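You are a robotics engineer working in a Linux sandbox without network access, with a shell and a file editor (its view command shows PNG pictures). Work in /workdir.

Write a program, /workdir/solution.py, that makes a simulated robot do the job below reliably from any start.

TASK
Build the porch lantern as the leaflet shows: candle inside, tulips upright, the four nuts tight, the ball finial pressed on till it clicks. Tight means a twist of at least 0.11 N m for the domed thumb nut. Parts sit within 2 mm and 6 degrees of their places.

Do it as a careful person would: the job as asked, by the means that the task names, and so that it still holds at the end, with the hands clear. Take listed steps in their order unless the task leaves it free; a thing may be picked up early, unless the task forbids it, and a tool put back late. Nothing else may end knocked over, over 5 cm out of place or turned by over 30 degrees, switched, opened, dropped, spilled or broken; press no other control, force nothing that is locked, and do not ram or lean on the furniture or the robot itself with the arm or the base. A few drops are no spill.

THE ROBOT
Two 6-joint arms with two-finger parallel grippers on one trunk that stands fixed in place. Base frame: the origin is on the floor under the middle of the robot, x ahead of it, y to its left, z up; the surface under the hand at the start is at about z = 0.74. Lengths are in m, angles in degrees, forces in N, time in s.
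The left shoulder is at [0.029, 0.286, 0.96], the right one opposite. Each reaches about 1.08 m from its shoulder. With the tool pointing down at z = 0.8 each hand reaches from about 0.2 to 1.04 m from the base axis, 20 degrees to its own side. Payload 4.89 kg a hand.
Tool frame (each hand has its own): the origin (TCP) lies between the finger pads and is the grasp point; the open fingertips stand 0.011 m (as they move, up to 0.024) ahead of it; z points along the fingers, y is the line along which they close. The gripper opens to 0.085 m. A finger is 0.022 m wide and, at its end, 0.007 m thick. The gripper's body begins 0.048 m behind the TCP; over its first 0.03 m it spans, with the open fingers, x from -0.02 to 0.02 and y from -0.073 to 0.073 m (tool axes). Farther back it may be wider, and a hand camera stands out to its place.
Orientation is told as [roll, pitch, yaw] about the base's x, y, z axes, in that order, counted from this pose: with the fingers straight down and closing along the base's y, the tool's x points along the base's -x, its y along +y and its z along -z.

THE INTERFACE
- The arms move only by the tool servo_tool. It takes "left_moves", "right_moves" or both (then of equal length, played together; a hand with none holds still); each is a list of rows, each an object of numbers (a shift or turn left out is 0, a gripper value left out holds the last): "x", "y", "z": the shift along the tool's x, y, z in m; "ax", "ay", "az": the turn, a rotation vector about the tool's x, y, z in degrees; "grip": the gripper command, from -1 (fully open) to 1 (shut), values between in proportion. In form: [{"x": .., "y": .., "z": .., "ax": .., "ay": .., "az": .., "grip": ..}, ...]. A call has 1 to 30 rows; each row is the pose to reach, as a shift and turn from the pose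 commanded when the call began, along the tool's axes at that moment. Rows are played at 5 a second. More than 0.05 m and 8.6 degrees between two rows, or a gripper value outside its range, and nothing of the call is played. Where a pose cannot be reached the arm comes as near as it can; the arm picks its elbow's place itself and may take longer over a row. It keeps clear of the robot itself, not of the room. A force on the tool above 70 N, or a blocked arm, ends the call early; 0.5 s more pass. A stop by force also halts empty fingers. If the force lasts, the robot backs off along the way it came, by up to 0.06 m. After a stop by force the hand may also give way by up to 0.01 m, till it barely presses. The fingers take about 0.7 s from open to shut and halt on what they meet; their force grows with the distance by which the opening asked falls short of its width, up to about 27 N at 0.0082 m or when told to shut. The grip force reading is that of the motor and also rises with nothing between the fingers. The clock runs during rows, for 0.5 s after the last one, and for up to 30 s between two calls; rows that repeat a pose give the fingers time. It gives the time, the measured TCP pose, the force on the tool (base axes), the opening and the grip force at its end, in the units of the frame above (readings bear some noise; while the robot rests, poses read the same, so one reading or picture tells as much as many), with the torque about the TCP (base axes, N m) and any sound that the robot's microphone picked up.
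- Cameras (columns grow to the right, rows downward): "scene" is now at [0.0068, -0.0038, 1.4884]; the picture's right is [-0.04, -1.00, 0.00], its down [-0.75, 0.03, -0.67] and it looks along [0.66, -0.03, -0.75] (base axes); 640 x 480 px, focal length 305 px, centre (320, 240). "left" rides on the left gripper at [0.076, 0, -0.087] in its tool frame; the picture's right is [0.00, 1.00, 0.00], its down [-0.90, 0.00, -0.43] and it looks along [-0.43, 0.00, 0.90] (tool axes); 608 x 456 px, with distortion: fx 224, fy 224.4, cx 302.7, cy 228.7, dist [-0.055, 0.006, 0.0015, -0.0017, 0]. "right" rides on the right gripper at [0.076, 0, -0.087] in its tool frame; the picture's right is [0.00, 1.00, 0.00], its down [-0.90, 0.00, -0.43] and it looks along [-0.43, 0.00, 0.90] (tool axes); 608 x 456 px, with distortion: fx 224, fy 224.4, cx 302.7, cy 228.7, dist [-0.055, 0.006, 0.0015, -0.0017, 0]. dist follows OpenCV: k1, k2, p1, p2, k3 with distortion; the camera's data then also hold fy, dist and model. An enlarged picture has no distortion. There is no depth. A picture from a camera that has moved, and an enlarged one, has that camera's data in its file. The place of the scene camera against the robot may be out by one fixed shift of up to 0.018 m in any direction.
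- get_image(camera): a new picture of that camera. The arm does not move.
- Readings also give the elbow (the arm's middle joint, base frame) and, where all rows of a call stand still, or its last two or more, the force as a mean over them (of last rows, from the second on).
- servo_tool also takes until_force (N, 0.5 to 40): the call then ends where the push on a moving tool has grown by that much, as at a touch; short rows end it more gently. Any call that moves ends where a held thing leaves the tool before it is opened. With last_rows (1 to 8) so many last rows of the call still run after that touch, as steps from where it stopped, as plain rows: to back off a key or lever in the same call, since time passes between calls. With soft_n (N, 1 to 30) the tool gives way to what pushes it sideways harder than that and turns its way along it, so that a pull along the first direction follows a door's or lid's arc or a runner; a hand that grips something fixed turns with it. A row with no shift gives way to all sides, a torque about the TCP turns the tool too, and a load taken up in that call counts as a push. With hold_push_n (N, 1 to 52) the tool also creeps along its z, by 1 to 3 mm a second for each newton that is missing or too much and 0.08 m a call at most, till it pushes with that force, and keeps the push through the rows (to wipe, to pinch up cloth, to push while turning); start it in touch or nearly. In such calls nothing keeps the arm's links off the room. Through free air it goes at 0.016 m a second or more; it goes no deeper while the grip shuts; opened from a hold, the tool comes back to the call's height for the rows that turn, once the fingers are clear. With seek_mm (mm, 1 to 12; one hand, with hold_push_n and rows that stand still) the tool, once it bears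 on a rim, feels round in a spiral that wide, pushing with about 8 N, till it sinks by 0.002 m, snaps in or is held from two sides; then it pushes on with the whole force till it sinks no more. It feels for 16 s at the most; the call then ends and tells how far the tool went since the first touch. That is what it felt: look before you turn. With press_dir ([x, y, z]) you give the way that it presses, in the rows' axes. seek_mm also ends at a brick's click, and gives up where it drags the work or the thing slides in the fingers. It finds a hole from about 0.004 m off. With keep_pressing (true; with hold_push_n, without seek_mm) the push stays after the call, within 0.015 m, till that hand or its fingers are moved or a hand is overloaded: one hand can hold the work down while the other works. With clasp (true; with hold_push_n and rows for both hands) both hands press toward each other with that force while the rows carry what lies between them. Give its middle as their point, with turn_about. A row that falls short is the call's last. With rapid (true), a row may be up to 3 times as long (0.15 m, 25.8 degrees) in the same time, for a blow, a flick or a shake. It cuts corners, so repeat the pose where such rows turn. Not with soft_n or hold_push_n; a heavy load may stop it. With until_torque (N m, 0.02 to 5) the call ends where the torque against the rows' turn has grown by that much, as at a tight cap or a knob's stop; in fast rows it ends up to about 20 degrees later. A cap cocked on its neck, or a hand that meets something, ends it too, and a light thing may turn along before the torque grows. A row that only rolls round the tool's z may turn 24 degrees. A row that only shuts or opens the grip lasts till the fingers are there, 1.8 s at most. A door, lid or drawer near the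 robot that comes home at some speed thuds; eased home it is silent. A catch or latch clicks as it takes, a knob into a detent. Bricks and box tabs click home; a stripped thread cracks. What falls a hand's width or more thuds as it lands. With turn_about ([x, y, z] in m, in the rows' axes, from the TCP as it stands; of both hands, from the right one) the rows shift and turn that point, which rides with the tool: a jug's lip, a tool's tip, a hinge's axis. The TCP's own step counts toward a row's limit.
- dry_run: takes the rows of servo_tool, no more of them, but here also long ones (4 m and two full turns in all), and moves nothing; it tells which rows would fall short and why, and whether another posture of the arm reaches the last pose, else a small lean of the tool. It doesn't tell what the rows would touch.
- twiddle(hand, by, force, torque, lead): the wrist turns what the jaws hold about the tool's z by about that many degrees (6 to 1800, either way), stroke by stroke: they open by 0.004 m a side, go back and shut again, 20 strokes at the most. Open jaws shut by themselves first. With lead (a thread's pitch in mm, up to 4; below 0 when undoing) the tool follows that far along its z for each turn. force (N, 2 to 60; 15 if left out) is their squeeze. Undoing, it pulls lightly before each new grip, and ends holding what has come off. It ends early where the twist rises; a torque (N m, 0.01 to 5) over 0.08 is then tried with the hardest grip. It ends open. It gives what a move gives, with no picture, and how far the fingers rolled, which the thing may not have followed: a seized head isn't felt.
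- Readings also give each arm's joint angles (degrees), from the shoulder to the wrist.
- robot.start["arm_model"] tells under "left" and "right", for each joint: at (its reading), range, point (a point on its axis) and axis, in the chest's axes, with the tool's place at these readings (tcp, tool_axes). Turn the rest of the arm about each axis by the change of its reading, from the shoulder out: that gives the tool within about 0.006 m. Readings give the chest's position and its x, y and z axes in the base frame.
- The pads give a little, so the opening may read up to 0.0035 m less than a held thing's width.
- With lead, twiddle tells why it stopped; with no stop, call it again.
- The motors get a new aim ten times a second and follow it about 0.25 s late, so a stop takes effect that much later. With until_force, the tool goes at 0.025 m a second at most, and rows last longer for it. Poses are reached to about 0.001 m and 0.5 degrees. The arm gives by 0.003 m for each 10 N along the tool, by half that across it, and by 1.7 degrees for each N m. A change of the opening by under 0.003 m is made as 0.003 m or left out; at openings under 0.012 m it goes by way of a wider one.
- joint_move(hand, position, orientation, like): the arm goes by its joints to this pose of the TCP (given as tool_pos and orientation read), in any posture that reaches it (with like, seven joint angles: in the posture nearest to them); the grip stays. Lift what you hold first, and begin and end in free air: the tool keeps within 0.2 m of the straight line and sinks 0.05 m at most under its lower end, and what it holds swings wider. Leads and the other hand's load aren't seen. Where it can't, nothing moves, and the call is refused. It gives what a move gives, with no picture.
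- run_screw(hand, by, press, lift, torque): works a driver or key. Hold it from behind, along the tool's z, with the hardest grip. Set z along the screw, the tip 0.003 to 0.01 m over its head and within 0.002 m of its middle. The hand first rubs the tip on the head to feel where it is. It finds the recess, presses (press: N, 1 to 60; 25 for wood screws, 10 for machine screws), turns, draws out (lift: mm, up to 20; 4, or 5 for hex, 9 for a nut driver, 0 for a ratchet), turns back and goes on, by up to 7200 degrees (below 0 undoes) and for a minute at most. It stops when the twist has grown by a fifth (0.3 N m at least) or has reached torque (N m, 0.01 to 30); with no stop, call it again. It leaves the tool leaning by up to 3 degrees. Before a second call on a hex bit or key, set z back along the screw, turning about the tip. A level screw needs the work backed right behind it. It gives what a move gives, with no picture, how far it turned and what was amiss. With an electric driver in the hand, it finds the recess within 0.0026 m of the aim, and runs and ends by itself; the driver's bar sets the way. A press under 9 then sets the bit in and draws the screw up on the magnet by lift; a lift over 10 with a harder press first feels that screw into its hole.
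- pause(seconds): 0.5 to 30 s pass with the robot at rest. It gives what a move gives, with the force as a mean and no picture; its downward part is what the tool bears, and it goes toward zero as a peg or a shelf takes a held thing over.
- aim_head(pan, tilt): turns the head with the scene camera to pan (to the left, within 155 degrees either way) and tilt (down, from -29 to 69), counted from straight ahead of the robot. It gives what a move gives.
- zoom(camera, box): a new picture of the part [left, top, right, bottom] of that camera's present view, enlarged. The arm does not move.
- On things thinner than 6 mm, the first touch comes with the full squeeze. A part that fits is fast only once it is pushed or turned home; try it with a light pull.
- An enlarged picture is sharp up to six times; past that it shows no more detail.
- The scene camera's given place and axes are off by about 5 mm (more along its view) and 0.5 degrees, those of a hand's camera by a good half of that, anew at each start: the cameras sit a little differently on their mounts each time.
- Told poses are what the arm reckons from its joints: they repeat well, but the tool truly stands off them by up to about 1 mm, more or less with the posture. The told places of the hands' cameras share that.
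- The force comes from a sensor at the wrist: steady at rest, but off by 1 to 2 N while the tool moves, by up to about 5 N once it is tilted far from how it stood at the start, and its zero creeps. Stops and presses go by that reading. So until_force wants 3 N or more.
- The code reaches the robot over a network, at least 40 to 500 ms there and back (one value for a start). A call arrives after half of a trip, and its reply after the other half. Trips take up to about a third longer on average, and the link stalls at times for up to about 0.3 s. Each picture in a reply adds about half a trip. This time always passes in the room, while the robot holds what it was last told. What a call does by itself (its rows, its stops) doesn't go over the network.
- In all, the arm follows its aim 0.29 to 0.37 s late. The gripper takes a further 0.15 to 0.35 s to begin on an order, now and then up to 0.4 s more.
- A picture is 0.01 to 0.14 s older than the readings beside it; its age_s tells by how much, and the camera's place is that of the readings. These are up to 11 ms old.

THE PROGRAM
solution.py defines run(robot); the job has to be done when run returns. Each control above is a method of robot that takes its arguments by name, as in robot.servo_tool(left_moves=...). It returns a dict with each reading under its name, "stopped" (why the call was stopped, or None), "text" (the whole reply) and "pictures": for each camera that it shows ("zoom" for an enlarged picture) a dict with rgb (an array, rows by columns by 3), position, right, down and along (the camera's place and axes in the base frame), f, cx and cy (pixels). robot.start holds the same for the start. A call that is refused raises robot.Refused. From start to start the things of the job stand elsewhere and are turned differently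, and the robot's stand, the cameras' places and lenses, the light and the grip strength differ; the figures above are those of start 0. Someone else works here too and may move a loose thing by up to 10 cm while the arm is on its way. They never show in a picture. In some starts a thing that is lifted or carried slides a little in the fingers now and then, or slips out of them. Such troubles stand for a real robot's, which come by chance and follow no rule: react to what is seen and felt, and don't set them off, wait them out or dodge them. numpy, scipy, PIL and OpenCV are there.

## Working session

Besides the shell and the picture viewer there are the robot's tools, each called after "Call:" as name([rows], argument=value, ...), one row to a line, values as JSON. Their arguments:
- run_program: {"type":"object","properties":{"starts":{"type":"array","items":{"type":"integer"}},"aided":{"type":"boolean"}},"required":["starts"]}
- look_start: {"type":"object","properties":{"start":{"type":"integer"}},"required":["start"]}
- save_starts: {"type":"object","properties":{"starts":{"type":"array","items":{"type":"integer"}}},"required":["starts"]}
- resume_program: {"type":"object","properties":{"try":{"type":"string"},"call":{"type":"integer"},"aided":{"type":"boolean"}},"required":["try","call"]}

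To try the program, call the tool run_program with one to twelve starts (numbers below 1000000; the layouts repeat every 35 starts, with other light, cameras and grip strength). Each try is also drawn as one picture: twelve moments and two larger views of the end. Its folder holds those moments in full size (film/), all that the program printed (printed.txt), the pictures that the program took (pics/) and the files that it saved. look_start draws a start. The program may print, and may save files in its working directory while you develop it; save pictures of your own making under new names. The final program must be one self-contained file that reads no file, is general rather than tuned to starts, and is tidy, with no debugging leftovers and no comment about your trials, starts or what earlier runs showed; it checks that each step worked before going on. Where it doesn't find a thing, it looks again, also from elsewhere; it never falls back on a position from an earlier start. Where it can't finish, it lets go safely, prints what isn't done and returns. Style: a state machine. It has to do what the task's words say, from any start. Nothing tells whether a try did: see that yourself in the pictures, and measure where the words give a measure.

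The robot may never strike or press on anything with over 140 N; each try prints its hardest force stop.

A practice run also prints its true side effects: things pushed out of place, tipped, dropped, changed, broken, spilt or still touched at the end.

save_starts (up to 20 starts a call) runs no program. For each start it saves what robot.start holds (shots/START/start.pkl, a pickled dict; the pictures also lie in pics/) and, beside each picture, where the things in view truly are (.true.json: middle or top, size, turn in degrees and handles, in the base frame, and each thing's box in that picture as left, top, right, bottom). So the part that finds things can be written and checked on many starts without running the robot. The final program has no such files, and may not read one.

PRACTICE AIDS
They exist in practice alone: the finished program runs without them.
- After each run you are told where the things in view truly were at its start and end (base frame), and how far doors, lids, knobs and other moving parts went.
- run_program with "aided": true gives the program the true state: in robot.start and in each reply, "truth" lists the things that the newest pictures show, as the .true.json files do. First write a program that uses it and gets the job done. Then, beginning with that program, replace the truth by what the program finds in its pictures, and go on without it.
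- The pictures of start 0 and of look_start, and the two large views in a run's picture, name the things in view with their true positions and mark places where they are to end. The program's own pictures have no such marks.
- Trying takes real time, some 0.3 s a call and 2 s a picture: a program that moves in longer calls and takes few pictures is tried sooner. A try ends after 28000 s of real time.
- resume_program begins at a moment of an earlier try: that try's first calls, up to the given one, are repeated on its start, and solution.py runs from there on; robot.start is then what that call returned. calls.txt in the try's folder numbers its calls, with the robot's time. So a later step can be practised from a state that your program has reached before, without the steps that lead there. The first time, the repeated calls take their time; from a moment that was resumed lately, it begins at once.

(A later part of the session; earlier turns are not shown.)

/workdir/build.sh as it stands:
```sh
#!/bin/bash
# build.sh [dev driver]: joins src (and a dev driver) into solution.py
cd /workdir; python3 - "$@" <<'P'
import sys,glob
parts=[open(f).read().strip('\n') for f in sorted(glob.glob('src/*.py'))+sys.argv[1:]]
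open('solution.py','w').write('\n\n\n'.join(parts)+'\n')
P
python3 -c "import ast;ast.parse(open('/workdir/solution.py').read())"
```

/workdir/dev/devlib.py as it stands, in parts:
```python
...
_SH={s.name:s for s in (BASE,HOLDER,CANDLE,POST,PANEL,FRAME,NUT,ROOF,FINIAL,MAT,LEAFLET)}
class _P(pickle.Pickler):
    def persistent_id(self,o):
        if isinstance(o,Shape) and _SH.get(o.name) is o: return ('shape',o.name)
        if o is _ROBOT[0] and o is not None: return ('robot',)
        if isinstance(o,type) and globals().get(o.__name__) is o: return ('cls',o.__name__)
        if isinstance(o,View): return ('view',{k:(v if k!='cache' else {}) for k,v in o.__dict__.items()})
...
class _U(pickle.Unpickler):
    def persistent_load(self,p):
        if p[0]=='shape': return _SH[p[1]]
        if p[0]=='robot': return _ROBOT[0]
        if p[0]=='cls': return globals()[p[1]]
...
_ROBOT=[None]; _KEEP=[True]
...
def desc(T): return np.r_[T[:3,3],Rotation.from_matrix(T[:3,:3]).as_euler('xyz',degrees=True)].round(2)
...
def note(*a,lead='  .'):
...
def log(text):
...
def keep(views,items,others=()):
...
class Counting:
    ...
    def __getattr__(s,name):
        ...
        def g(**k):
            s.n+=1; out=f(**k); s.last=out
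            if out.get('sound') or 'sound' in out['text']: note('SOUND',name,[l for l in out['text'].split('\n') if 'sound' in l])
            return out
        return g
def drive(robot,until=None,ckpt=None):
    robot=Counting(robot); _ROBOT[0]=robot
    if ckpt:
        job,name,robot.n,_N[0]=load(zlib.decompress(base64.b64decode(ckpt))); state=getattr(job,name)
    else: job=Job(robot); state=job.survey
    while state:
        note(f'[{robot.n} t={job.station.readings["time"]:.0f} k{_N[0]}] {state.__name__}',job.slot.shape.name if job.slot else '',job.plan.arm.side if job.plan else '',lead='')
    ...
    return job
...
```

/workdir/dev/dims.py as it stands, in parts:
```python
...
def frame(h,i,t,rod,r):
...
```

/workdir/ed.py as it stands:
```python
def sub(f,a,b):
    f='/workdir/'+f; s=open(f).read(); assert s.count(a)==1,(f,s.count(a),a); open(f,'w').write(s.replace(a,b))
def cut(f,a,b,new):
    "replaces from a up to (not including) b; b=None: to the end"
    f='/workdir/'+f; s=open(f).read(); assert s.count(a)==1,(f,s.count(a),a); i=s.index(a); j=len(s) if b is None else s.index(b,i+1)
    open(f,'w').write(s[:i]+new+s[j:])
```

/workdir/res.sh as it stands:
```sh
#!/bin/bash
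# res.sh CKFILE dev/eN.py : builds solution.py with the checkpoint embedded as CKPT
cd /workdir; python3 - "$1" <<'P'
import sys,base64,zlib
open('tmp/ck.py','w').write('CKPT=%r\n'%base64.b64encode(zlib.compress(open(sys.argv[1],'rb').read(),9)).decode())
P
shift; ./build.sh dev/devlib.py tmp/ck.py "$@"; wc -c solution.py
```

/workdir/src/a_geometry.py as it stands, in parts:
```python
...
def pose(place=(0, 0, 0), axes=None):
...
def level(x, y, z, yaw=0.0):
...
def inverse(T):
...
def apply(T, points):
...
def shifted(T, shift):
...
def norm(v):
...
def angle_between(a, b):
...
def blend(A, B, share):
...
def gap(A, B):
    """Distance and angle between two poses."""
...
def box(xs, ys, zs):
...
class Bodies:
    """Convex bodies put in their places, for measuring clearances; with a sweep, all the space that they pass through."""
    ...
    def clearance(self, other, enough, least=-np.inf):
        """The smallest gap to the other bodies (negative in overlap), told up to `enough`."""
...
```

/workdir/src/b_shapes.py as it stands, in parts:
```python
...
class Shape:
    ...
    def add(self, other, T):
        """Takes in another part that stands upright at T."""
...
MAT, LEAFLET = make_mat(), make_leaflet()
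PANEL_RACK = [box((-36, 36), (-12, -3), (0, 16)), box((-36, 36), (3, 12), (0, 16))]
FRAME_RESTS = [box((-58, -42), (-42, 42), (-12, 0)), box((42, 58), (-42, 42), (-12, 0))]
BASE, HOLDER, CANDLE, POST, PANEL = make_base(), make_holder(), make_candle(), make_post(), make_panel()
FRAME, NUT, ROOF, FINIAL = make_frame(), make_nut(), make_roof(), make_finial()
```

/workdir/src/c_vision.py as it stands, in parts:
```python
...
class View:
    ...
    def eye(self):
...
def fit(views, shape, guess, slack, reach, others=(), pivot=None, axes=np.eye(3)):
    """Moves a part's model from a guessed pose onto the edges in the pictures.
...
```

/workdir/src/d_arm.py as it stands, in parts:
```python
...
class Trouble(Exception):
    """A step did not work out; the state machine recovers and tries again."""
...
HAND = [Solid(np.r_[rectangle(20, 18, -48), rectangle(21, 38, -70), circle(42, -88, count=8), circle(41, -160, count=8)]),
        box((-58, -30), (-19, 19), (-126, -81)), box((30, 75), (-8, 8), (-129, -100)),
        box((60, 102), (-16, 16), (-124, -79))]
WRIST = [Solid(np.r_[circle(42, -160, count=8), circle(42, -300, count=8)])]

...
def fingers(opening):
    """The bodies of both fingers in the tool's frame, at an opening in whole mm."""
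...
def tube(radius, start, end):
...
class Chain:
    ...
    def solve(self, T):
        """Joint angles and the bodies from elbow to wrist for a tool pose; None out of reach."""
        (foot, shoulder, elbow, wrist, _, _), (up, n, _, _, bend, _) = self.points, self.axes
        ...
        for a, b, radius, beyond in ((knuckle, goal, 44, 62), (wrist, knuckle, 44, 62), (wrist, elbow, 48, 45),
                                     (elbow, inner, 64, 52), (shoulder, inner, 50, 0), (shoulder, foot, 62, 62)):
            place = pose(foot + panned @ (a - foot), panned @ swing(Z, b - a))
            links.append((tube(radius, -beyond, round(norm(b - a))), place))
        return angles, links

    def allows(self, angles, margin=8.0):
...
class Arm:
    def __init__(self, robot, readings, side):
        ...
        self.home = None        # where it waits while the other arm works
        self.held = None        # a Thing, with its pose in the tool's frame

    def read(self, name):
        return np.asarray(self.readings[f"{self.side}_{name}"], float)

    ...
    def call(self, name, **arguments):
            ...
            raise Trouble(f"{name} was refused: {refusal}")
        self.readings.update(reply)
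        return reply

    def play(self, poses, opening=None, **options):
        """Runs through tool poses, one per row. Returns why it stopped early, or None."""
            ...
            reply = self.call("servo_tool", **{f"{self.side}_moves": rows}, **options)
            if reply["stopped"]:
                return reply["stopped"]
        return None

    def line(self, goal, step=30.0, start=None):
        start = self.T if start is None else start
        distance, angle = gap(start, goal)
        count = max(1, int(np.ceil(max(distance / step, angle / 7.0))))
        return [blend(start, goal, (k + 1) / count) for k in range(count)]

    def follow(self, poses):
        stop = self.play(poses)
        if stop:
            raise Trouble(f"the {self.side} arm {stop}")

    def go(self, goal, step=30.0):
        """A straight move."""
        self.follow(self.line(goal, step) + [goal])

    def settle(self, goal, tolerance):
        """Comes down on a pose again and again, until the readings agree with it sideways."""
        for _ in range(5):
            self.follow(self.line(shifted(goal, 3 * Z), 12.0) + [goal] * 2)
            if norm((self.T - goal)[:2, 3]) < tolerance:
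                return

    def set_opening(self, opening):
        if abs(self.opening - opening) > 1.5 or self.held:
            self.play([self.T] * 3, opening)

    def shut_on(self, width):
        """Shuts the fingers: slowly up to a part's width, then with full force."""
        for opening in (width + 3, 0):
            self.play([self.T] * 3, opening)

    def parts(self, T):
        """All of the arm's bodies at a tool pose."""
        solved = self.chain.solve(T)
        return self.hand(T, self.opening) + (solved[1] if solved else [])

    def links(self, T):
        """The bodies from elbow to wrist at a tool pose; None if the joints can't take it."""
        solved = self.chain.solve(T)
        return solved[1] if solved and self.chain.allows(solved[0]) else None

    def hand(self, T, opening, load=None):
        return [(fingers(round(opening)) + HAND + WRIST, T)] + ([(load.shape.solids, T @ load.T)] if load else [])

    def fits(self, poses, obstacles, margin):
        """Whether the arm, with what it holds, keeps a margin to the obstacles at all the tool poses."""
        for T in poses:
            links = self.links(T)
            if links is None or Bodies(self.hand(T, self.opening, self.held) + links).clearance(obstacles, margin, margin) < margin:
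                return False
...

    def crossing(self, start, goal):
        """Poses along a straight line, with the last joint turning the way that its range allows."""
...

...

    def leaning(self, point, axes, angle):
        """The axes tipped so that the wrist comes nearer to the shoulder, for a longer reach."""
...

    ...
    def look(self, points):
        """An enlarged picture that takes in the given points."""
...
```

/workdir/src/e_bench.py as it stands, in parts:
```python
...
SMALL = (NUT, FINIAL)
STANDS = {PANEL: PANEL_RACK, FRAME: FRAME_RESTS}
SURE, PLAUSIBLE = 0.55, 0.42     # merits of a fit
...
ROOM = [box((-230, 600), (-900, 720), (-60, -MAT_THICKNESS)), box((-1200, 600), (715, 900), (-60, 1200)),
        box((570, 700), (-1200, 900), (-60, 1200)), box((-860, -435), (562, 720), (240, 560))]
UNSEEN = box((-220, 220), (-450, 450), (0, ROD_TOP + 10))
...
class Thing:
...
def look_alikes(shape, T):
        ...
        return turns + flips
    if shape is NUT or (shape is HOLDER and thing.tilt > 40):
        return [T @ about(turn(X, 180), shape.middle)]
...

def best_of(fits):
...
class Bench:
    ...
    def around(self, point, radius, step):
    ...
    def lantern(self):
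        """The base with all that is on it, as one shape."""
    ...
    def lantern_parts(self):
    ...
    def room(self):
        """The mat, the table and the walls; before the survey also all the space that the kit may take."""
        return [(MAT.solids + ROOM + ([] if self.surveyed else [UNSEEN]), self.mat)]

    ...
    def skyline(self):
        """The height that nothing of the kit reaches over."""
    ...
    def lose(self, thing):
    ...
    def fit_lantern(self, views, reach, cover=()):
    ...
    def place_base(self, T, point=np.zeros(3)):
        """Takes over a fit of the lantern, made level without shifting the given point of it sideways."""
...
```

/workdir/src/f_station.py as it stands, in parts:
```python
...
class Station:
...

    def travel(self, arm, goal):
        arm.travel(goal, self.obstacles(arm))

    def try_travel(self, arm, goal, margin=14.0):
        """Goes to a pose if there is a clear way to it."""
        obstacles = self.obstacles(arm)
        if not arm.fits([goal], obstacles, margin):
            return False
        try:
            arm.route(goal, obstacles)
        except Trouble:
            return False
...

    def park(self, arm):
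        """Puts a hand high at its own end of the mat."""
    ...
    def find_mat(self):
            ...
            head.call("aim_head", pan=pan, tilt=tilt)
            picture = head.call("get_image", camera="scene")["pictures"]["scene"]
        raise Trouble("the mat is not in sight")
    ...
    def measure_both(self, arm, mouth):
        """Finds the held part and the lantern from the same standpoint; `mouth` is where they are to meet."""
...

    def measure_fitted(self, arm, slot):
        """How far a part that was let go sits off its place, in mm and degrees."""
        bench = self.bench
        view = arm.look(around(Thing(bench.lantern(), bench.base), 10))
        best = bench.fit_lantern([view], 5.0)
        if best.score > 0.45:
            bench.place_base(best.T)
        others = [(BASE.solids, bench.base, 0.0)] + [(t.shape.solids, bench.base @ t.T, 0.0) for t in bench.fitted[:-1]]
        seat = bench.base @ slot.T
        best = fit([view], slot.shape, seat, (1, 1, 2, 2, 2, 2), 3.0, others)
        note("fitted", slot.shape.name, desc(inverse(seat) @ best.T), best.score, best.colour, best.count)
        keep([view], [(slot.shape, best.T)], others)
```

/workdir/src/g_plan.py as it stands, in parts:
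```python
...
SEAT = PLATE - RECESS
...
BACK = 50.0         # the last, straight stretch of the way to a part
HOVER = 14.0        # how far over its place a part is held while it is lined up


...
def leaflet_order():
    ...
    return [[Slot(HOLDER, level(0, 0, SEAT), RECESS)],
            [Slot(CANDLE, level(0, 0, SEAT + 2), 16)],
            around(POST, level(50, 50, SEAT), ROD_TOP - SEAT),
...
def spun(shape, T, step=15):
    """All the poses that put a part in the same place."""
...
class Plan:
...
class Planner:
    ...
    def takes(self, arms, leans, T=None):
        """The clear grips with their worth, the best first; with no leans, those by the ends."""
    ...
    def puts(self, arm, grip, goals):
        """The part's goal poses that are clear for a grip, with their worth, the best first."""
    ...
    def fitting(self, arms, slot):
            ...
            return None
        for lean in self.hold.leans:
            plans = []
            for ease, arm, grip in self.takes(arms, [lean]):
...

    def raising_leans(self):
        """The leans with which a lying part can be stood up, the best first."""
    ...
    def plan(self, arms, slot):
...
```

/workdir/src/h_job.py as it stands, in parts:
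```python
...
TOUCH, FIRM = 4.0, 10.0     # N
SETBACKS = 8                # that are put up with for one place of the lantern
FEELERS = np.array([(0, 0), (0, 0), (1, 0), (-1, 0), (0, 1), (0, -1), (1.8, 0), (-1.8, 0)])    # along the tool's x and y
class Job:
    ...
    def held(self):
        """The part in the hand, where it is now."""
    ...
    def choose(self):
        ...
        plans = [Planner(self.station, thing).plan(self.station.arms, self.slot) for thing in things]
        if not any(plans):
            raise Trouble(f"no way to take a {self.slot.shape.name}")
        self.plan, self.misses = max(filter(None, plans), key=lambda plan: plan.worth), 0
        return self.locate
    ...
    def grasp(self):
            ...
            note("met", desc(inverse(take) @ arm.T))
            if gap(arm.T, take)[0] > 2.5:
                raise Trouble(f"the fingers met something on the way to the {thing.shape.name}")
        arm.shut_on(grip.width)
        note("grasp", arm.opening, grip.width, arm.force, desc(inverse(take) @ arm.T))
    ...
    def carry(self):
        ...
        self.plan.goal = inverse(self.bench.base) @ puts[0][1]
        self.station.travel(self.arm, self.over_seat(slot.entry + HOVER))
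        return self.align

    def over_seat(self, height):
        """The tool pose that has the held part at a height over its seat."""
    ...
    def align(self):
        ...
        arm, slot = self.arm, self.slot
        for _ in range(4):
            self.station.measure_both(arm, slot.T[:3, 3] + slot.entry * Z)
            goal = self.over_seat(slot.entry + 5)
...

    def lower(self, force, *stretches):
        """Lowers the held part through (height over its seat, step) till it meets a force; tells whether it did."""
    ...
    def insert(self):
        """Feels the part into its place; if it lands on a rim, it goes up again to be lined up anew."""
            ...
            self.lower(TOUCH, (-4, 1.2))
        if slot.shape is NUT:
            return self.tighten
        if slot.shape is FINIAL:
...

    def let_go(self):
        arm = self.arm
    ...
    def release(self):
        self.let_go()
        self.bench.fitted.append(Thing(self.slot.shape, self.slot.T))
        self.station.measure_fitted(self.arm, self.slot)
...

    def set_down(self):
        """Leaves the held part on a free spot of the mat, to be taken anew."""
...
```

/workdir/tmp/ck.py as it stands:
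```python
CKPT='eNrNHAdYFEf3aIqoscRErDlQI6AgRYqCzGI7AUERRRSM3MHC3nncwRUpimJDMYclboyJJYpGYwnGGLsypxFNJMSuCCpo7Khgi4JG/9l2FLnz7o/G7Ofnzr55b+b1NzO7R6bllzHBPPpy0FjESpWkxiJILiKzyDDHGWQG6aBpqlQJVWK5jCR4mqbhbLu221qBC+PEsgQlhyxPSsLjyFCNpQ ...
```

```bash
cd /workdir; python3 - <<'E'
from ed import *
sub('src/b_shapes.py','FRAME_RESTS = ','POST_PEG = [box((-3, 3), (-3, 3), (0, 18))]\nFRAME_RESTS = ')
sub('src/e_bench.py','STANDS = {PANEL: PANEL_RACK, FRAME: FRAME_RESTS}','STANDS = {POST: POST_PEG, PANEL: PANEL_RACK, FRAME: FRAME_RESTS}')
sub('src/e_bench.py','if shape is NUT or (shape is HOLDER and thing.tilt > 40):','if shape in (NUT, HOLDER) and thing.tilt > 40:')
sub('src/e_bench.py','''        return [(MAT.solids + ROOM + ([] if self.surveyed else [UNSEEN]), self.mat)]''','''        return [(MAT.solids + ROOM + ([] if self.surveyed else [UNSEEN]), self.mat), (PLINTH, np.eye(4))]''')
sub('src/e_bench.py','''        """The mat, the table and the walls; before''','''        """The mat, the table, the walls and the robot's plinth; before''')
sub('src/d_arm.py','''WRIST = [''','''PLINTH = [box((-300, 160), (-600, 600), (0, 788))]
WRIST = [''')
sub('src/d_arm.py','''(elbow, inner, 64, 52), (shoulder, inner, 50, 0), (shoulder, foot, 62, 62)):''','''(elbow, inner, 64, 52), (shoulder, inner, 65, 0), (shoulder, foot, 77, 77)):''')
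sub('src/d_arm.py','''        return angles, links
''','''        return angles, links + [(tube(85, -400, 80), pose(foot))]
''')
sub('src/d_arm.py','"""Joint angles and the bodies from elbow to wrist for a tool pose; None out of reach."""','"""Joint angles and the arm\'s bodies, from the wrist back to the foot, for a tool pose; None out of reach."""')
cut('src/d_arm.py','''    def links(self, T):''','''    def hand(self''','''    def links(self, T):
        """The bodies from wrist to elbow at a tool pose; None if the arm can't take it."""
        solved = self.chain.solve(T)
        if solved is None or not self.chain.allows(solved[0]):
            return None
        angles, links = solved
        if angles[2] > 120 and Bodies(links[:2] + [(HAND + WRIST, T)]).clearance(Bodies(links[4:]), 14, 14) < 14:
            return None
        if any(distance < 70 and angle < 20 for distance, angle in (gap(T, P) for P in self.barred)):
            return None
        return links[:4]

''')
sub('src/d_arm.py','''        self.held = None        # a Thing, with its pose in the tool's frame
''','''        self.held = None        # a Thing, with its pose in the tool's frame
        self.barred = []        # poses that it has lately failed to get to
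        self.sounds = []
''')
sub('src/d_arm.py','''        self.readings.update(reply)
''','''        self.readings.update(reply)
        self.sounds += [str(value) for name, value in reply.items() if "sound" in name and value]
''')
cut('src/d_arm.py','''    def hand(self''','''    def crossing(''','''    def hand(self, T, opening):
        return [(fingers(round(opening)) + HAND + WRIST, T)]

    def fits(self, poses, obstacles, margin, droop=0.0):
        """Whether the arm keeps a margin to the obstacles at all the tool poses, even if its load slides down."""
        for T in poses:
            links = self.links(T)
            load = [(self.held.shape.solids, shifted(T @ self.held.T, -drop * Z)) for drop in {0, droop}] if self.held else []
            if links is None or Bodies(self.hand(T, self.opening) + load + links).clearance(obstacles, margin, margin) < margin:
                return False
        return True

''')
cut('src/d_arm.py','''        start = self.T
        for height in max(start[2, 3]''','''    def leaning(''','''        start = self.T
        for droop, extra in itertools.product((14, 0) if self.held else (0,), (0, 15, 30, 50, 80, 110, 150, 200, 260)):
            height = max(start[2, 3], goal[2, 3]) + extra
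            up, over = shifted(start, (height - start[2, 3]) * Z), shifted(goal, (height - goal[2, 3]) * Z)
            across = self.crossing(up, over)
            if across is None:
                continue
            halves = [blend(a, b, 0.5) for a, b in zip([up] + across, across)]
            distance, angle = gap(up, over)
            if self.fits([over, up] + across + halves, obstacles, min(14.0, 1.0 + 0.5 * distance + angle), droop):
                rise = self.line(up, 35, start) + [up] if height > start[2, 3] + 1 else []
                fall = [over] + self.line(goal, 25, over) if height > goal[2, 3] + 1 else []
                if self.fits(fall, obstacles, 0.5):
                    return rise + across + fall + [goal] * 3
        return None

    def travel(self, goal, obstacles):
        """Goes to a pose if there is a clear way to it, and tells whether there is."""
        route = self.route(goal, obstacles)
        if route:
            self.follow(route)
            distance, angle = gap(self.T, goal)
            if (distance > 2 or angle > 1.5) and distance < 30 and angle < 15:
                self.go(goal)
            if gap(self.T, goal)[0] > 4:
                self.barred.append(goal)
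                raise Trouble(f"the {self.side} arm fell short")
        return bool(route)

''')
cut('src/f_station.py','''    def travel(self, arm, goal):''','''    def park(''','''    def travel(self, arm, goal):
        if not arm.travel(goal, self.obstacles(arm)):
            arm.barred.append(goal)
            raise Trouble(f"no clear way for the {arm.side} arm")

    def try_travel(self, arm, goal):
        """Goes to a pose if there is room at it and a clear way to it."""
        obstacles = self.obstacles(arm)
        return arm.fits([goal], obstacles, 14.0) and arm.travel(goal, obstacles)

''')
cut('src/f_station.py','''    def measure_fitted(''',None,'''    def measure_fitted(self, arm, slot):
        """Fits a part that was let go at its place, with the lantern as it stands now."""
        bench, shape = self.bench, slot.shape
        view = arm.look(around(Thing(bench.lantern(), bench.base), 25))
        best = bench.fit_lantern([view], 5.0, [(shape.solids, bench.base @ slot.T, 2.0)])
        if best.score > 0.45:
            bench.place_base(best.T, slot.T[:3, 3])
        others, seat = [(solids, T, 0.0) for solids, T in bench.lantern_parts()], bench.base @ slot.T
        seated = fit([view], shape, seat, (1, 1, 1, 1, 1, 2), 3.0, others)
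        raised = best_of(fit([view], shape, shifted(seat, lift * Z), (2, 2, 3, 3, 3, 3), 3.0, others) for lift in (4, 8, 12, 16))
        best = raised if raised.merit > seated.merit + 0.1 else seated
        note("fitted", shape.name, desc(inverse(seat) @ best.T), best.score, best.colour, best.count, seated.merit, raised.merit)
        keep([view], [(shape, best.T)], others)
        return best
''')
sub('src/g_plan.py','level(0, 0, SEAT + 2), 16)','level(0, 0, SEAT + 2.8), 15)')
sub('src/g_plan.py','''HOVER = 14.0        # how far over its place a part is held while it is lined up
''','')
cut('src/g_plan.py','''        for lean in self.hold.leans:
            plans = []''','''    def raising_leans(''','''        best = None
        for lean in self.hold.leans:
            plans = []
            for ease, arm, grip in self.takes(arms, [lean]):
                if len(plans) < 8 and (slot.shape.spin or all(plan.arm is not arm for plan in plans)):
                    for more, goal in self.puts(arm, grip, spun(slot.shape, self.bench.base @ slot.T))[:1]:
                        plans.append(Plan(arm, self.thing, grip, goal, slot, ease + more - abs(lean) / 3))
            best = max(filter(None, plans + [best]), key=lambda plan: plan.worth, default=None)
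            if best and best.worth > 5:
                break
        return best

''')
# job
sub('src/h_job.py','''        if not any(plans):
            raise Trouble''','''        if not any(plans):
            self.station.unbar()
            raise Trouble''')
sub('src/f_station.py','''    def park(self, arm):''','''    def unbar(self):
        for arm in self.arms:
            arm.barred.clear()

    def park(self, arm):''')
sub('src/h_job.py','''            if gap(arm.T, take)[0] > 2.5:
''','''            if gap(arm.T, take)[0] > 2.5:
                arm.barred.append(take)
''')
cut('src/h_job.py','''        self.station.travel(self.arm, self.over_seat(slot.entry + HOVER))''','''    def over_seat(''','''        clear = self.bench.skyline() - (self.bench.base @ slot.T)[2, 3]
        if not self.station.try_travel(self.arm, self.over_seat(clear + 28)):
            self.station.travel(self.arm, self.over_seat(clear + 15))
        return self.align

''')
cut('src/h_job.py','''        for _ in range(4):
            self.station.measure_both''','''    def lower(''','''        for _ in range(5):
            self.station.measure_both(arm, slot.T[:3, 3] + slot.entry * Z)
            goal, over = self.over_seat(slot.entry + 5), self.height() - slot.entry
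            aside, angle = norm((self.held.T - goal @ arm.held.T)[:2, 3]), gap(arm.T, goal)[1]
            note("align", aside, angle, over)
            if over > 50:
                arm.settle(self.over_seat(self.height()), 1.5)
                arm.go(self.over_seat(slot.entry + 25), 12)
                continue
            if over < 3:
                arm.go(shifted(arm.T, (6 - over) * Z))
            arm.settle(goal, 0.4)
            if aside < 2.5 and angle < 1.5:
                return self.insert
        raise Trouble(f"the {slot.shape.name} could not be lined up")

''')
cut('src/h_job.py','''        if slot.shape is NUT:
            return self.tighten''','''    def let_go(''','''        if self.height() < {NUT: slot.entry - 2.5, FINIAL: slot.entry - 1.5}.get(slot.shape, 1.5):
            return {NUT: self.tighten, FINIAL: self.press}.get(slot.shape, self.release)
        return self.missed

    def missed(self):
        arm, slot = self.arm, self.slot
        self.misses += 1
        if self.misses % len(FEELERS) == 0:
            raise Trouble(f"the {slot.shape.name} sticks {self.height():.1f} mm over its seat")
        arm.go(shifted(arm.T, (slot.entry + 8 - self.height()) * Z), 8)
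        return self.align

    def tighten(self):
        """Runs the nut down its rod, until it is tight on the frame."""
        arm = self.arm
        for _ in range(6):
            stop = arm.call("twiddle", hand=arm.side, by=1800, force=15, torque=NUT_TWIST, lead=NUT_PITCH)["stopped"]
            note("twiddle", self.height(), stop)
            if stop:
                break
        if stop and "torque asked" in stop and self.height() < 2.0:
            return self.release
        raise Trouble(f"the nut did not come tight: {stop}")

    def press(self):
        """Pushes the finial on till it clicks."""
        arm = self.arm
        arm.sounds.clear()
        for force in (15, 25, 35):
            self.lower(force, (-12, 0.6))
            note("sounds", arm.sounds)
            if any("click" in sound for sound in arm.sounds):
                return self.release
        return self.release

''')
sub('src/h_job.py','SETBACKS = 8 ','NUT_TWIST, NUT_PITCH = 0.16, 0.8\nSETBACKS = 8 ')
cut('src/h_job.py','''        self.bench.fitted.append(Thing(self.slot.shape, self.slot.T))''','''    def set_down(''','''        return self.check

    def check(self):
        """Looks whether the part sits in its place; if it doesn't, it is taken anew."""
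        bench, slot = self.bench, self.slot
        best = self.station.measure_fitted(self.arm, slot)
        off = inverse(bench.base @ slot.T) @ best.T
        if best.merit < 0.3:
            bench.lose(Thing(slot.shape, bench.base @ slot.T))
            raise Trouble(f"the {slot.shape.name} is not in its place")
        if norm(off[:2, 3]) > 3.0 or off[2, 3] > 3.5 or angle_between(off[:3, 2], Z) > 5:
            bench.add(slot.shape, best.T)
            raise Trouble(f"the {slot.shape.name} does not sit right")
        bench.fitted.append(Thing(slot.shape, slot.T))
        self.steps[0].remove(slot)
        self.setbacks = self.hunts = 0
        self.station.unbar()
        log(f"fitted a {slot.shape.name}")
        return self.choose

''')
E
cat > dev/e11.py <<'E'
def run(robot):
    def patch(job):
        for a in job.station.arms: a.barred=[]; a.sounds=[]
        for x,y in ((595,80),(595,139.6),(675.2,80),(675,139.6)): job.bench.fixtures.append((POST_PEG,level(x,y,748.5)))
    drive(robot,ckpt=CKPT,patch=patch)
E
python3 - <<'E'
import sys; sys.path.insert(0,'/workdir')
from ed import *
sub('dev/devlib.py','def drive(robot,until=None,ckpt=None):','def drive(robot,until=None,ckpt=None,patch=None):')
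sub('dev/devlib.py','state=getattr(job,name)\n','state=getattr(job,name)\n        if patch: patch(job)\n')
sub('dev/devlib.py',"        if o is _ROBOT[0]","        if isinstance(o,list) and o and isinstance(o[0],Solid):\n            for k,v in STANDS.items():\n                if v is o: return ('stand',k.name)\n        if o is _ROBOT[0]")
sub('dev/devlib.py',"        if p[0]=='robot'","        if p[0]=='stand': return STANDS[_SH[p[1]]]\n        if p[0]=='robot'")
sub('dev/devlib.py',"            if out.get('sound') or 'sound' in out['text']: note('SOUND',name,[l for l in out['text'].split('\\n') if 'sound' in l])","            extra={k:v for k,v in out.items() if not k.startswith(('left','right','chest','head','text','truth','pictures','time','stopped','fingers rolled','strokes'))}\n            if extra: note('EXTRA',name,extra)")
E
./res.sh runs/016_start22/ck0352_choose.pkl dev/e11.py
```

```text
109942 solution.py
```

Call:
resume_program(try="016_start22", call=352, aided=true)

```text
start 22: the program ran to its end; ended at 2037 s after 232 calls; force stops 0; side effects: none; picture: runs/019_start22/film.png
truly, at the start (base frame, m): lantern base middle [0.554, -0.05, 0.828], turned 180.0 degrees; candle holder middle [0.497, -0.33, 0.758], turned 162.0 degrees; battery candle middle [0.42, 0.026, 0.776], turned 110.0 degrees; grooved corner post middle [0.595, 0.08, 0.809], turned -90.0 degrees; tulip panel middle [0.57, -0.2, 0.807], turned -90.0 degrees; grooved corner post middle [0.675, 0.08, 0.809], turned -90.0 degrees; tulip panel middle [0.615, -0.2, 0.807], turned -90.0 degrees; grooved corner post middle [0.595, 0.14, 0.809], turned 0.0 degrees; tulip panel middle [0.66, -0.2, 0.807], turned -90.0 degrees; grooved corner post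 middle [0.675, 0.14, 0.809], turned 0.0 degrees; tulip panel middle [0.705, -0.2, 0.807], turned -90.0 degrees; lantern top frame middle [0.67, 0.255, 0.766], turned -90.0 degrees; lantern roof middle [0.758, -0.362, 0.779], turned -41.0 degrees; domed thumb nut middle [0.538, -0.245, 0.756], turned -53.0 degrees; domed thumb nut middle [0.669, 0.018, 0.756], turned 45.0 degrees; domed thumb nut middle [0.548, 0.136, 0.756], turned 80.0 degrees
truly, at the end (base frame, m): lantern base middle [0.552, -0.051, 0.828], turned -180.0 degrees; candle holder middle [0.551, -0.052, 0.776], turned -180.0 degrees; battery candle middle [0.551, -0.051, 0.801], turned 127.0 degrees; grooved corner post middle [0.601, -0.001, 0.827], turned 179.0 degrees; tulip panel middle [0.601, -0.051, 0.828], turned -89.0 degrees; grooved corner post middle [0.501, -0.002, 0.827], turned -90.0 degrees; tulip panel middle [0.551, -0.001, 0.828], turned -179.0 degrees; grooved corner post middle [0.602, -0.101, 0.827], turned 90.0 degrees; tulip panel middle [0.552, -0.101, 0.828], turned -180.0 degrees; grooved corner post middle [0.502, -0.102, 0.827], turned 1.0 degrees; tulip panel middle [0.501, -0.052, 0.828], turned -90.0 degrees; lantern top frame middle [0.552, -0.052, 0.892], turned -89.0 degrees; lantern roof middle [0.761, -0.362, 0.779], turned -40.0 degrees; domed thumb nut middle [0.502, -0.102, 0.907], turned -30.0 degrees; domed thumb nut middle [0.601, -0.001, 0.907], turned -30.0 degrees; domed thumb nut middle [0.501, -0.002, 0.907], turned -16.0 degrees
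tighten: the nut did not come tight: the twist at the wrist rose to the torque asked for
hunt: servo_tool was refused: row 1 steps farther than a row can; nothing moved
not done: nut, roof, finial
```

```bash
cd /workdir; cut -c1-200 runs/019_start22/log.txt | grep -v "verify" | head -150
```

```text
 [352 t=1002 k113] choose nut left
 [352 t=1002 k113] locate nut left
  . EXTRA zoom {'5.91 times; it has an f, cx and cy of its own': ''}
  . measure nut [676.12   9.96 756.6  180.    89.99 -44.62] 0.86 1.0 78
  . plan stage [-19.36   0.     4.81   0.   -75.   180.  ] [672.69  13.35 775.96 180.   -14.99 135.38] -113.26
  . EXTRA zoom {'5.93 times; it has an f, cx and cy of its own': ''}
  . measure nut [ 676.1    10.02  756.58 -180.     89.99  -44.48] 0.82 1.0 161
 [356 t=1013 k115] grasp nut left
  . grasp 14.7 16.2 [-0.6  0.9  0.5] [-0.31  0.45 -0.56 -0.06  0.21  0.21]
  . EXTRA zoom {'5.18 times; it has an f, cx and cy of its own': ''}
  . held  [-0.    0.33  0.02 -0.02  0.51  0.08] 0.77 0.89 42 0.77 0.81
 [362 t=1024 k116] set_down nut left
  . EXTRA zoom {'5.18 times; it has an f, cx and cy of its own': ''}
  . held  [-0.08  0.04 -0.02 -0.    0.39  0.02] 0.79 0.96 43 0.79 0.79
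  . down stopped in row 12 (left hand): the force on the tool changed by as much as was asked; the commanded pose now lies on the row's line, as far along as the tool got -0.07 [-1.1  0.6  1.2]
 [368 t=1038 k117] choose nut left
 [368 t=1038 k117] locate nut left
  . EXTRA zoom {'5.91 times; it has an f, cx and cy of its own': ''}
  . measure nut [529.82 105.87 756.62  -0.    90.   149.57] 0.9 1.0 76
  . plan stage [-19.22   0.    24.03 180.   -55.    -0.  ] [509.1  118.05 775.84 180.    35.   149.57] -85.73
  . EXTRA zoom {'5.93 times; it has an f, cx and cy of its own': ''}
  . measure nut [529.81 105.87 756.65   0.    89.99 149.68] 0.87 1.0 167
 [372 t=1050 k119] grasp nut left
  . grasp 14.7 16.2 [-1.3 -1.8  0.2] [ 0.45  0.6  -0.71 -0.17  0.09 -0.1 ]
  . EXTRA zoom {'5.94 times; it has an f, cx and cy of its own': ''}
  . held  [ 0.15  0.52  0.01 -0.01 -0.03 -0.01] 0.92 0.85 54 0.92 0.92
 [378 t=1061 k120] set_down nut left
  . EXTRA zoom {'5.94 times; it has an f, cx and cy of its own': ''}
  . held  [-0.01  0.03 -0.08  0.03  0.13  0.04] 0.89 0.74 55 0.89 0.89
  . down stopped in row 10 (left hand): the force on the tool changed by as much as was asked; the commanded pose now lies on the row's line, as far along as the tool got 1.29 [-1.2  1.   1.7]
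 [384 t=1075 k121] choose nut left
 [384 t=1075 k121] locate nut left
  . EXTRA zoom {'5.90 times; it has an f, cx and cy of its own': ''}
  . measure nut [521.31 111.37 748.51  -0.01   0.   179.97] 0.77 0.95 85
  . plan fit [  0.     0.    27.44 180.     0.   -15.  ] [521.31 111.37 775.95 179.99  -0.   164.97] 13.22
  . EXTRA zoom {'5.93 times; it has an f, cx and cy of its own': ''}
  . measure nut [521.21 111.   750.03  -0.09   0.59 179.97] 0.72 0.97 179
 [388 t=1086 k123] grasp nut left
  . grasp 16.1 16.2 [-1.4 -0.7 -0.8] [ 0.35 -0.35 -0.03 -0.16  0.05  0.27]
  . EXTRA zoom {'5.17 times; it has an f, cx and cy of its own': ''}
  . held  [ 0.27 -0.35  0.16  0.03 -0.17 -0.  ] 0.82 0.89 50 0.82 0.84
 [394 t=1097 k124] carry nut left
 [395 t=1101 k124] align nut left
  . EXTRA zoom {'4.45 times; it has an f, cx and cy of its own': ''}
  . EXTRA zoom {'1.58 times; it has an f, cx and cy of its own': ''}
  . held  [ 0.05 -0.01  0.04  0.01 -0.2  -0.  ] 0.81 0.92 42 0.81 0.81
  . lantern [ 0.09  0.09  0.12  0.   -0.01 -0.01] 0.76 0.73 459
  . align 0.61 0.31 37.32
 [399 t=1106 k127] insert nut left
  . lower True 5.82 [-0.5  1.9  1.1] [ 0.02 -0.06 -0.02]
 [400 t=1108 k127] tighten nut left
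  . twiddle 3.23 None
  . twiddle 1.03 None
  . twiddle 0.72 the twist at the wrist rose to the torque asked for
 [403 t=1272 k127] release nut left
 [405 t=1275 k127] check nut left
  . EXTRA zoom {'1.41 times; it has an f, cx and cy of its own': ''}
  . lantern [ 0.22 -0.01  0.05  0.   -0.    0.22] 0.79 0.78 414
  . fitted nut [ 0.34  0.27  0.21 -0.01  0.12 -0.  ] 0.84 0.99 93 0.84 0.83
# fitted a nut
 [406 t=1275 k129] choose nut left
 [406 t=1275 k129] locate nut right
  . EXTRA zoom {'5.92 times; it has an f, cx and cy of its own': ''}
  . measure nut [ 546.4  -238.55  756.6   180.     89.99   37.71] 0.78 1.0 76
  . plan stage [-19.37   0.     4.81   0.   -75.   180.  ] [ 542.59 -241.5   775.96 -180.    -14.99 -142.29] -115.84
  . EXTRA zoom {'5.96 times; it has an f, cx and cy of its own': ''}
  . measure nut [ 546.49 -238.76  756.53 -180.     90.     37.15] 0.79 1.0 158
 [412 t=1294 k131] grasp nut right
  . grasp 14.7 16.2 [-1.   0.1  0.1] [0.5  0.   0.34 0.14 0.1  0.24]
  . EXTRA zoom {'5.10 times; it has an f, cx and cy of its own': ''}
  . held  [-0.08  0.06  0.05 -0.01  0.53  0.03] 0.77 0.67 42 0.77 0.82
 [418 t=1305 k132] set_down nut right
  . EXTRA zoom {'5.06 times; it has an f, cx and cy of its own': ''}
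  . held  [-0.06 -0.    0.07  0.    0.26 -0.  ] 0.75 0.96 43 0.75 0.79
  . down stopped in row 11 (right hand): the force on the tool changed by as much as was asked; the commanded pose now lies on the row's line, as far along as the tool got -0.15 [-0.7  0.3  1.1]
 [424 t=1318 k133] choose nut right
 [424 t=1318 k133] locate nut right
  . EXTRA zoom {'5.91 times; it has an f, cx and cy of its own': ''}
  . measure nut [ 545.93 -309.46  756.61    0.     90.    179.1 ] 0.92 1.0 70
  . plan stage [-19.23   0.    24.03 180.   -55.    -0.  ] [ 521.9  -309.08  775.84  180.     35.    179.1 ] -84.94
  . EXTRA zoom {'5.96 times; it has an f, cx and cy of its own': ''}
  . measure nut [ 545.91 -309.25  756.44    0.     89.99  179.06] 0.88 1.0 160
 [428 t=1331 k135] grasp nut right
  . grasp 14.7 16.2 [-1.3  0.1  0.1] [ 0.28  0.05  0.25 -0.14  0.29  0.38]
  . EXTRA zoom {'5.94 times; it has an f, cx and cy of its own': ''}
  . held  [-0.01  0.21 -0.03 -0.01  0.03 -0.01] 0.92 0.86 55 0.92 0.93
 [434 t=1343 k136] set_down nut right
  . EXTRA zoom {'5.92 times; it has an f, cx and cy of its own': ''}
  . held  [-0.06 -0.02 -0.05  0.01  0.26  0.01] 0.89 0.78 55 0.89 0.9
  . down stopped in row 10 (right hand): the force on the tool changed by as much as was asked; the commanded pose now lies on the row's line, as far along as the tool got 1.12 [-0.5  0.9  2.1]
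 [440 t=1357 k137] choose nut right
 [440 t=1357 k137] locate nut right
  . EXTRA zoom {'5.92 times; it has an f, cx and cy of its own': ''}
  . measure nut [ 535.84 -309.03  748.51   -0.01   -0.   -180.  ] 0.79 0.98 85
  . plan fit [  0.     0.    27.44 180.     0.    -0.  ] [ 535.84 -309.03  775.95  179.99   -0.   -180.  ] 14.25
  . EXTRA zoom {'5.96 times; it has an f, cx and cy of its own': ''}
  . measure nut [ 535.99 -309.    748.7    -0.01   -0.    180.  ] 0.77 0.98 177
 [444 t=1370 k139] grasp nut right
  . grasp 14.7 16.2 [-1.  -0.2  0.1] [ 0.4  -0.59 -0.16  0.21 -0.   -0.1 ]
  . EXTRA zoom {'5.10 times; it has an f, cx and cy of its own': ''}
  . held  [-0.3  -0.56 -0.19  0.04 -0.47  0.  ] 0.85 0.94 46 0.85 0.87
 [450 t=1381 k140] carry nut right
 [451 t=1386 k140] align nut right
  . EXTRA zoom {'4.35 times; it has an f, cx and cy of its own': ''}
  . EXTRA zoom {'2.12 times; it has an f, cx and cy of its own': ''}
  . held  [ 0.04  0.02 -0.04 -0.   -0.2   0.  ] 0.84 0.89 46 0.84 0.85
  . lantern [ 0.25 -0.08 -0.03  0.01  0.   -0.03] 0.75 0.89 313
  . align 0.19 0.1 36.92
 [454 t=1389 k143] insert nut right
  . lower True 4.72 [-1.3 -0.1  0.1] [ 0.   -0.07  0.  ]
 [455 t=1392 k143] tighten nut right
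  . twiddle 3.54 None
  . twiddle 1.73 None
  . twiddle 1.62 the twist at the wrist rose to the torque asked for
 [458 t=1554 k143] release nut right
 [460 t=1557 k143] check nut right
  . EXTRA zoom {'1.81 times; it has an f, cx and cy of its own': ''}
  . lantern [-1.5   1.92  0.03  0.    0.    0.31] 0.72 0.83 382
  . fitted nut [ 0.03 -0.49  0.26 -0.07  0.32 -0.  ] 0.81 1.0 93 0.81 0.82
# fitted a nut
 [461 t=1557 k145] choose nut right
 [461 t=1557 k145] locate nut left
  . EXTRA zoom {'5.91 times; it has an f, cx and cy of its own': ''}
  . measure nut [616.88 114.41 756.59  -0.    89.99 171.45] 0.81 1.0 89
  . plan stage [-17.28   0.     9.45 -90.01  -0.   -90.  ] [ 607.54  115.81  773.87 -180.      0.     81.45] -119.93
  . EXTRA zoom {'5.93 times; it has an f, cx and cy of its own': ''}
  . measure nut [616.83 114.48 756.54   0.    89.99 171.29] 0.83 1.0 154
 [467 t=1575 k147] grasp nut left
  . grasp 20.5 18.9 [-0.6 -1.1  0.7] [-0.17  0.34  0.13 -0.1   0.    0.29]
  . EXTRA zoom {'5.93 times; it has an f, cx and cy of its own': ''}
  . held  [ 0.11  0.74 -0.02 -0.05  0.    0.04] 0.89 0.99 34 0.89 0.93
 [473 t=1586 k148] set_down nut left
  . EXTRA zoom {'5.90 times; it has an f, cx and cy of its own': ''}
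  . held  [ 0.04  0.14 -0.08 -0.01 -0.    0.04] 0.89 0.99 36 0.89 0.93
  . down stopped in row 11 (left hand): the force on the tool changed by as much as was asked; the commanded pose now lies on the row's line, as far along as the tool got 0.23 [-0.2 -0.5  0.7]
 [479 t=1598 k149] choose nut left
 [479 t=1598 k149] locate nut left
  . EXTRA zoom {'5.91 times; it has an f, cx and cy of its own': ''}
  . measure nut [531.31 110.62 756.6  180.    90.    -0.4 ] 0.87 1.0 77
  . plan stage [-19.24   0.    24.03 180.   -55.    -0.  ] [507.28 110.79 775.84 180.    35.   179.6 ] -85.83
  . EXTRA zoom {'5.96 times; it has an f, cx and cy of its own': ''}
  . measure nut [531.32 110.49 756.71   0.    89.99 179.49] 0.87 1.0 167
 [485 t=1616 k151] grasp nut left
  . grasp 14.7 16.2 [-0.7 -1.2  0.2] [-0.34 -0.21 -0.31 -0.09  0.09  0.16]
  . EXTRA zoom {'5.95 times; it has an f, cx and cy of its own': ''}
  . held  [-0.03 -0.28 -0.05  0.    0.06  0.  ] 0.87 0.85 54 0.87 0.88
 [491 t=1626 k152] set_down nut left
  . EXTRA zoom {'5.95 times; it has an f, cx and cy of its own': ''}
  . held  [-0.07 -0.01 -0.08 -0.01  0.22 -0.02] 0.9 0.78 55 0.9 0.88
  . down stopped in row 10 (left hand): the force on the tool changed by as much as was asked; the commanded pose now lies on the row's line, as far along as the tool got 1.19 [-1.   0.4  1.5]
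```

```bash
cd /workdir; cut -c1-200 runs/019_start22/log.txt | grep -v "verify\|EXTRA zoom" | sed -n '/^ .498 \|^ .497 /,$p' | head -70; tail -5 runs/019_start22/calls.txt
```

```text
 [497 t=1640 k153] choose nut left
 [497 t=1640 k153] locate nut left
  . measure nut [521.55 111.24 748.51  -0.     0.01 179.93] 0.79 0.95 86
  . plan fit [  0.     0.    27.44 180.     0.   -15.  ] [521.54 111.23 775.95 179.99   0.01 164.93] 13.61
  . measure nut [521.62 111.15 748.65  -0.01   0.01 179.93] 0.8 0.97 177
 [501 t=1652 k155] grasp nut left
  . grasp 15.6 16.2 [ 0.1 -0.7 -0.2] [-0.43  0.27  0.19  0.31 -0.39 -0.07]
  . held  [-0.25  0.13 -0.19  0.   -0.42  0.  ] 0.81 0.93 49 0.81 0.84
 [508 t=1664 k156] carry nut left
 [509 t=1668 k156] align nut left
  . held  [-0.01 -0.04 -0.08  0.01 -0.03  0.  ] 0.77 0.86 49 0.77 0.8
  . lantern [-0.05  0.22  0.11  0.01 -0.03 -0.03] 0.69 0.92 468
  . align 0.68 0.39 36.91
 [512 t=1671 k159] insert nut left
  . lower True 5.01 [ 0.3 -0.4  0.1] [0.06 0.06 0.01]
 [513 t=1674 k159] tighten nut left
  . twiddle 3.41 None
  . twiddle 3.11 None
  . twiddle 3.51 the twist at the wrist rose to the torque asked for
# tighten: the nut did not come tight: the twist at the wrist rose to the torque asked for
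 [516 t=1837 k159] recover nut left
 [518 t=1840 k159] choose nut 
 [518 t=1840 k159] hunt nut 
  . lantern [ 0.85  0.86  0.07  0.01 -0.   -0.16] 0.74 0.73 977
 [523 t=1854 k161] choose nut 
 [523 t=1854 k161] hunt nut 
  . lantern [ 0.02 -0.19  0.13  0.   -0.   -0.06] 0.71 0.78 1380
 [545 t=1904 k169] choose nut 
 [545 t=1904 k169] hunt nut 
  . lantern [ 0.07  0.25  0.28  0.02 -0.   -0.02] 0.67 0.83 1679
 [566 t=1972 k177] choose nut 
 [566 t=1972 k177] hunt nut 
# hunt: servo_tool was refused: row 1 steps farther than a row can; nothing moved
 [584 t=2037 k177] recover nut 
 [584 t=2037 k177] choose nut 
 [584 t=2037 k177] hunt nut 
 [584 t=2037 k177] give_up nut 
# not done: nut, roof, finial
579 2027.0 s servo_tool
580 2027.1 s zoom
581 2029.7 s servo_tool
582 2029.8 s zoom
583 2036.7 s servo_tool
```

```bash
cd /workdir; python3 - <<'E'
from ed import *
sub('src/h_job.py','''        if stop and "torque asked" in stop and self.height() < 2.0:''','''        if stop and "torque asked" in stop:''')
cut('src/d_arm.py','''        route = self.route(goal, obstacles)
''','''    def leaning(''','''        route = self.route(goal, obstacles)
        if route is None:
            return False
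        self.follow(route)
        distance, angle = gap(self.T, goal)
        if (distance > 2 or angle > 1.5) and distance < 30 and angle < 15:
            self.go(goal)
        if gap(self.T, goal)[0] > 4:
            note("FELL SHORT", desc(self.T), desc(goal))
            self.barred.append(goal)
            return False
        return True

''')
sub('src/d_arm.py','''        """Goes to a pose if there is a clear way to it, and tells whether there is."""''','''        """Goes to a pose if there is a clear way to it, and tells whether it got there."""''')
sub('src/d_arm.py','''            if reply["stopped"]:
                return reply["stopped"]
''','''            if reply["stopped"]:
                return reply["stopped"]
            if poses and not np.less(gap(self.T, poses[0]), (49.5, 8.5)).all():
                note("CUT", desc(self.T), desc(poses[0]), reply["text"][-200:])
                break
''')
sub('dev/devlib.py',"'fingers rolled','strokes'))}","'fingers rolled','strokes')) and 'times' not in k}")
E
cat > dev/e11.py <<'E'
def run(robot):
    def patch(job):
        old=job.release
        def release():
            a=job.arm
            if job.slot.shape is NUT:
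                r=a.call('get_image',camera=a.side)
                note([t for t in r['truth'] if 'nut' in t['name']][:2])
                a.shut_on(16.2); T=a.T; t0=a.read('torque')
                for k in range(1,9):
                    a.play([T@level(0,0,0,1.0*k)]*3); note(k,a.read('torque')-t0,gap(T,a.T)[1],a.opening)
                    if abs((a.read('torque')-t0)[2])>0.14: break
                a.play([a.T@level(0,0,0,-.5)]*2)
            return old()
        job.release=release
    drive(robot,ckpt=CKPT,patch=patch)
E
./res.sh runs/019_start22/ck0513_tighten.pkl dev/e11.py
```

```text
111032 solution.py
```

Call:
resume_program(try="019_start22", call=513, aided=true)

```text
start 22: the program crashed; ended at 1522 s after 0 calls; force stops 0; side effects: none; picture: runs/020_start22/film.png
truly, at the start (base frame, m): lantern base middle [0.554, -0.05, 0.828], turned 180.0 degrees; candle holder middle [0.497, -0.33, 0.758], turned 162.0 degrees; battery candle middle [0.42, 0.026, 0.776], turned 110.0 degrees; grooved corner post middle [0.595, 0.08, 0.809], turned -90.0 degrees; tulip panel middle [0.57, -0.2, 0.807], turned -90.0 degrees; grooved corner post middle [0.675, 0.08, 0.809], turned -90.0 degrees; tulip panel middle [0.615, -0.2, 0.807], turned -90.0 degrees; grooved corner post middle [0.595, 0.14, 0.809], turned 0.0 degrees; tulip panel middle [0.66, -0.2, 0.807], turned -90.0 degrees; grooved corner post middle [0.675, 0.14, 0.809], turned 0.0 degrees; tulip panel middle [0.705, -0.2, 0.807], turned -90.0 degrees; lantern top frame middle [0.67, 0.255, 0.766], turned -90.0 degrees; lantern roof middle [0.758, -0.362, 0.779], turned -41.0 degrees; domed thumb nut middle [0.538, -0.245, 0.756], turned -53.0 degrees; domed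 thumb nut middle [0.669, 0.018, 0.756], turned 45.0 degrees; domed thumb nut middle [0.548, 0.136, 0.756], turned 80.0 degrees
truly, at the end (base frame, m): lantern base middle [0.552, -0.052, 0.828], turned 180.0 degrees; candle holder middle [0.552, -0.052, 0.776], turned 179.0 degrees; battery candle middle [0.552, -0.052, 0.801], turned 126.0 degrees; grooved corner post middle [0.602, -0.002, 0.827], turned 179.0 degrees; tulip panel middle [0.602, -0.053, 0.828], turned -90.0 degrees; grooved corner post middle [0.502, -0.002, 0.827], turned -90.0 degrees; tulip panel middle [0.552, -0.001, 0.828], turned 180.0 degrees; grooved corner post middle [0.602, -0.102, 0.827], turned 89.0 degrees; tulip panel middle [0.552, -0.102, 0.828], turned 180.0 degrees; grooved corner post middle [0.502, -0.101, 0.827], turned 1.0 degrees; tulip panel middle [0.502, -0.052, 0.828], turned -90.0 degrees; lantern top frame middle [0.552, -0.052, 0.892], turned -90.0 degrees; lantern roof middle [0.76, -0.362, 0.779], turned -40.0 degrees; domed thumb nut middle [0.502, -0.102, 0.907], turned -29.0 degrees; domed thumb nut middle [0.535, 0.123, 0.756], turned -55.0 degrees; domed thumb nut middle [0.607, 0.117, 0.756], turned 80.0 degrees
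Traceback (most recent call last):
  File "solution.py", line 2215, in run
    drive(robot,ckpt=CKPT,patch=patch)
    ~~~~~^^^^^^^^^^^^^^^^^^^^^^^^^^^^^
  File "solution.py", line 2187, in drive
    dump((job,state.__name__,robot.n,_N[0]),f'ck{robot.n:04d}_{state.__name__}.pkl',False)
    ~~~~^^^^^^^^^^^^^^^^^^^^^^^^^^^^^^^^^^^^^^^^^^^^^^^^^^^^^^^^^^^^^^^^^^^^^^^^^^^^^^^^^^
  File "solution.py", line 2147, in dump
    with open(name,'wb') as f: _P(f).dump(o)
                               ~~~~~~~~~~^^^
AttributeError: Can't get local object 'run.<locals>.patch.<locals>.release'
```

```bash
cd /workdir; cat > dev/e11.py <<'E'
def run(robot):
    def patch(job):
        for a in job.station.arms: a.barred=[]; a.sounds=[]
        for x,y in ((595,80),(595,139.6),(675.2,80),(675,139.6)): job.bench.fixtures.append((POST_PEG,level(x,y,748.5)))
        a=job.arm
        r=a.call('get_image',camera=a.side)
        note([t for t in r['truth'] if 'nut' in t['name']][:4])
        p=apply(job.bench.base,job.slot.T[:3,3])+27.4*Z
        a.settle(pose(p+30*Z,a.T[:3,:3]),.4); a.go(pose(p,a.T[:3,:3]),4)
        a.shut_on(16.2); T=a.T; t0=a.read('torque')
        for k in range(1,12):
            a.play([T@level(0,0,0,1.0*k)]*3); note(k,a.read('torque')-t0,gap(T,a.T)[1],a.opening)
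            if abs((a.read('torque')-t0)[2])>0.15: break
        a.set_opening(27); a.go(shifted(a.T,50*Z))
        r=a.call('get_image',camera=a.side)
        note([t for t in r['truth'] if 'nut' in t['name']][:4])
        job.steps=job.steps[-2:]
    drive(robot,ckpt=CKPT,patch=patch)
E
./res.sh runs/016_start22/ck0352_choose.pkl dev/e11.py
```

```text
110828 solution.py
```

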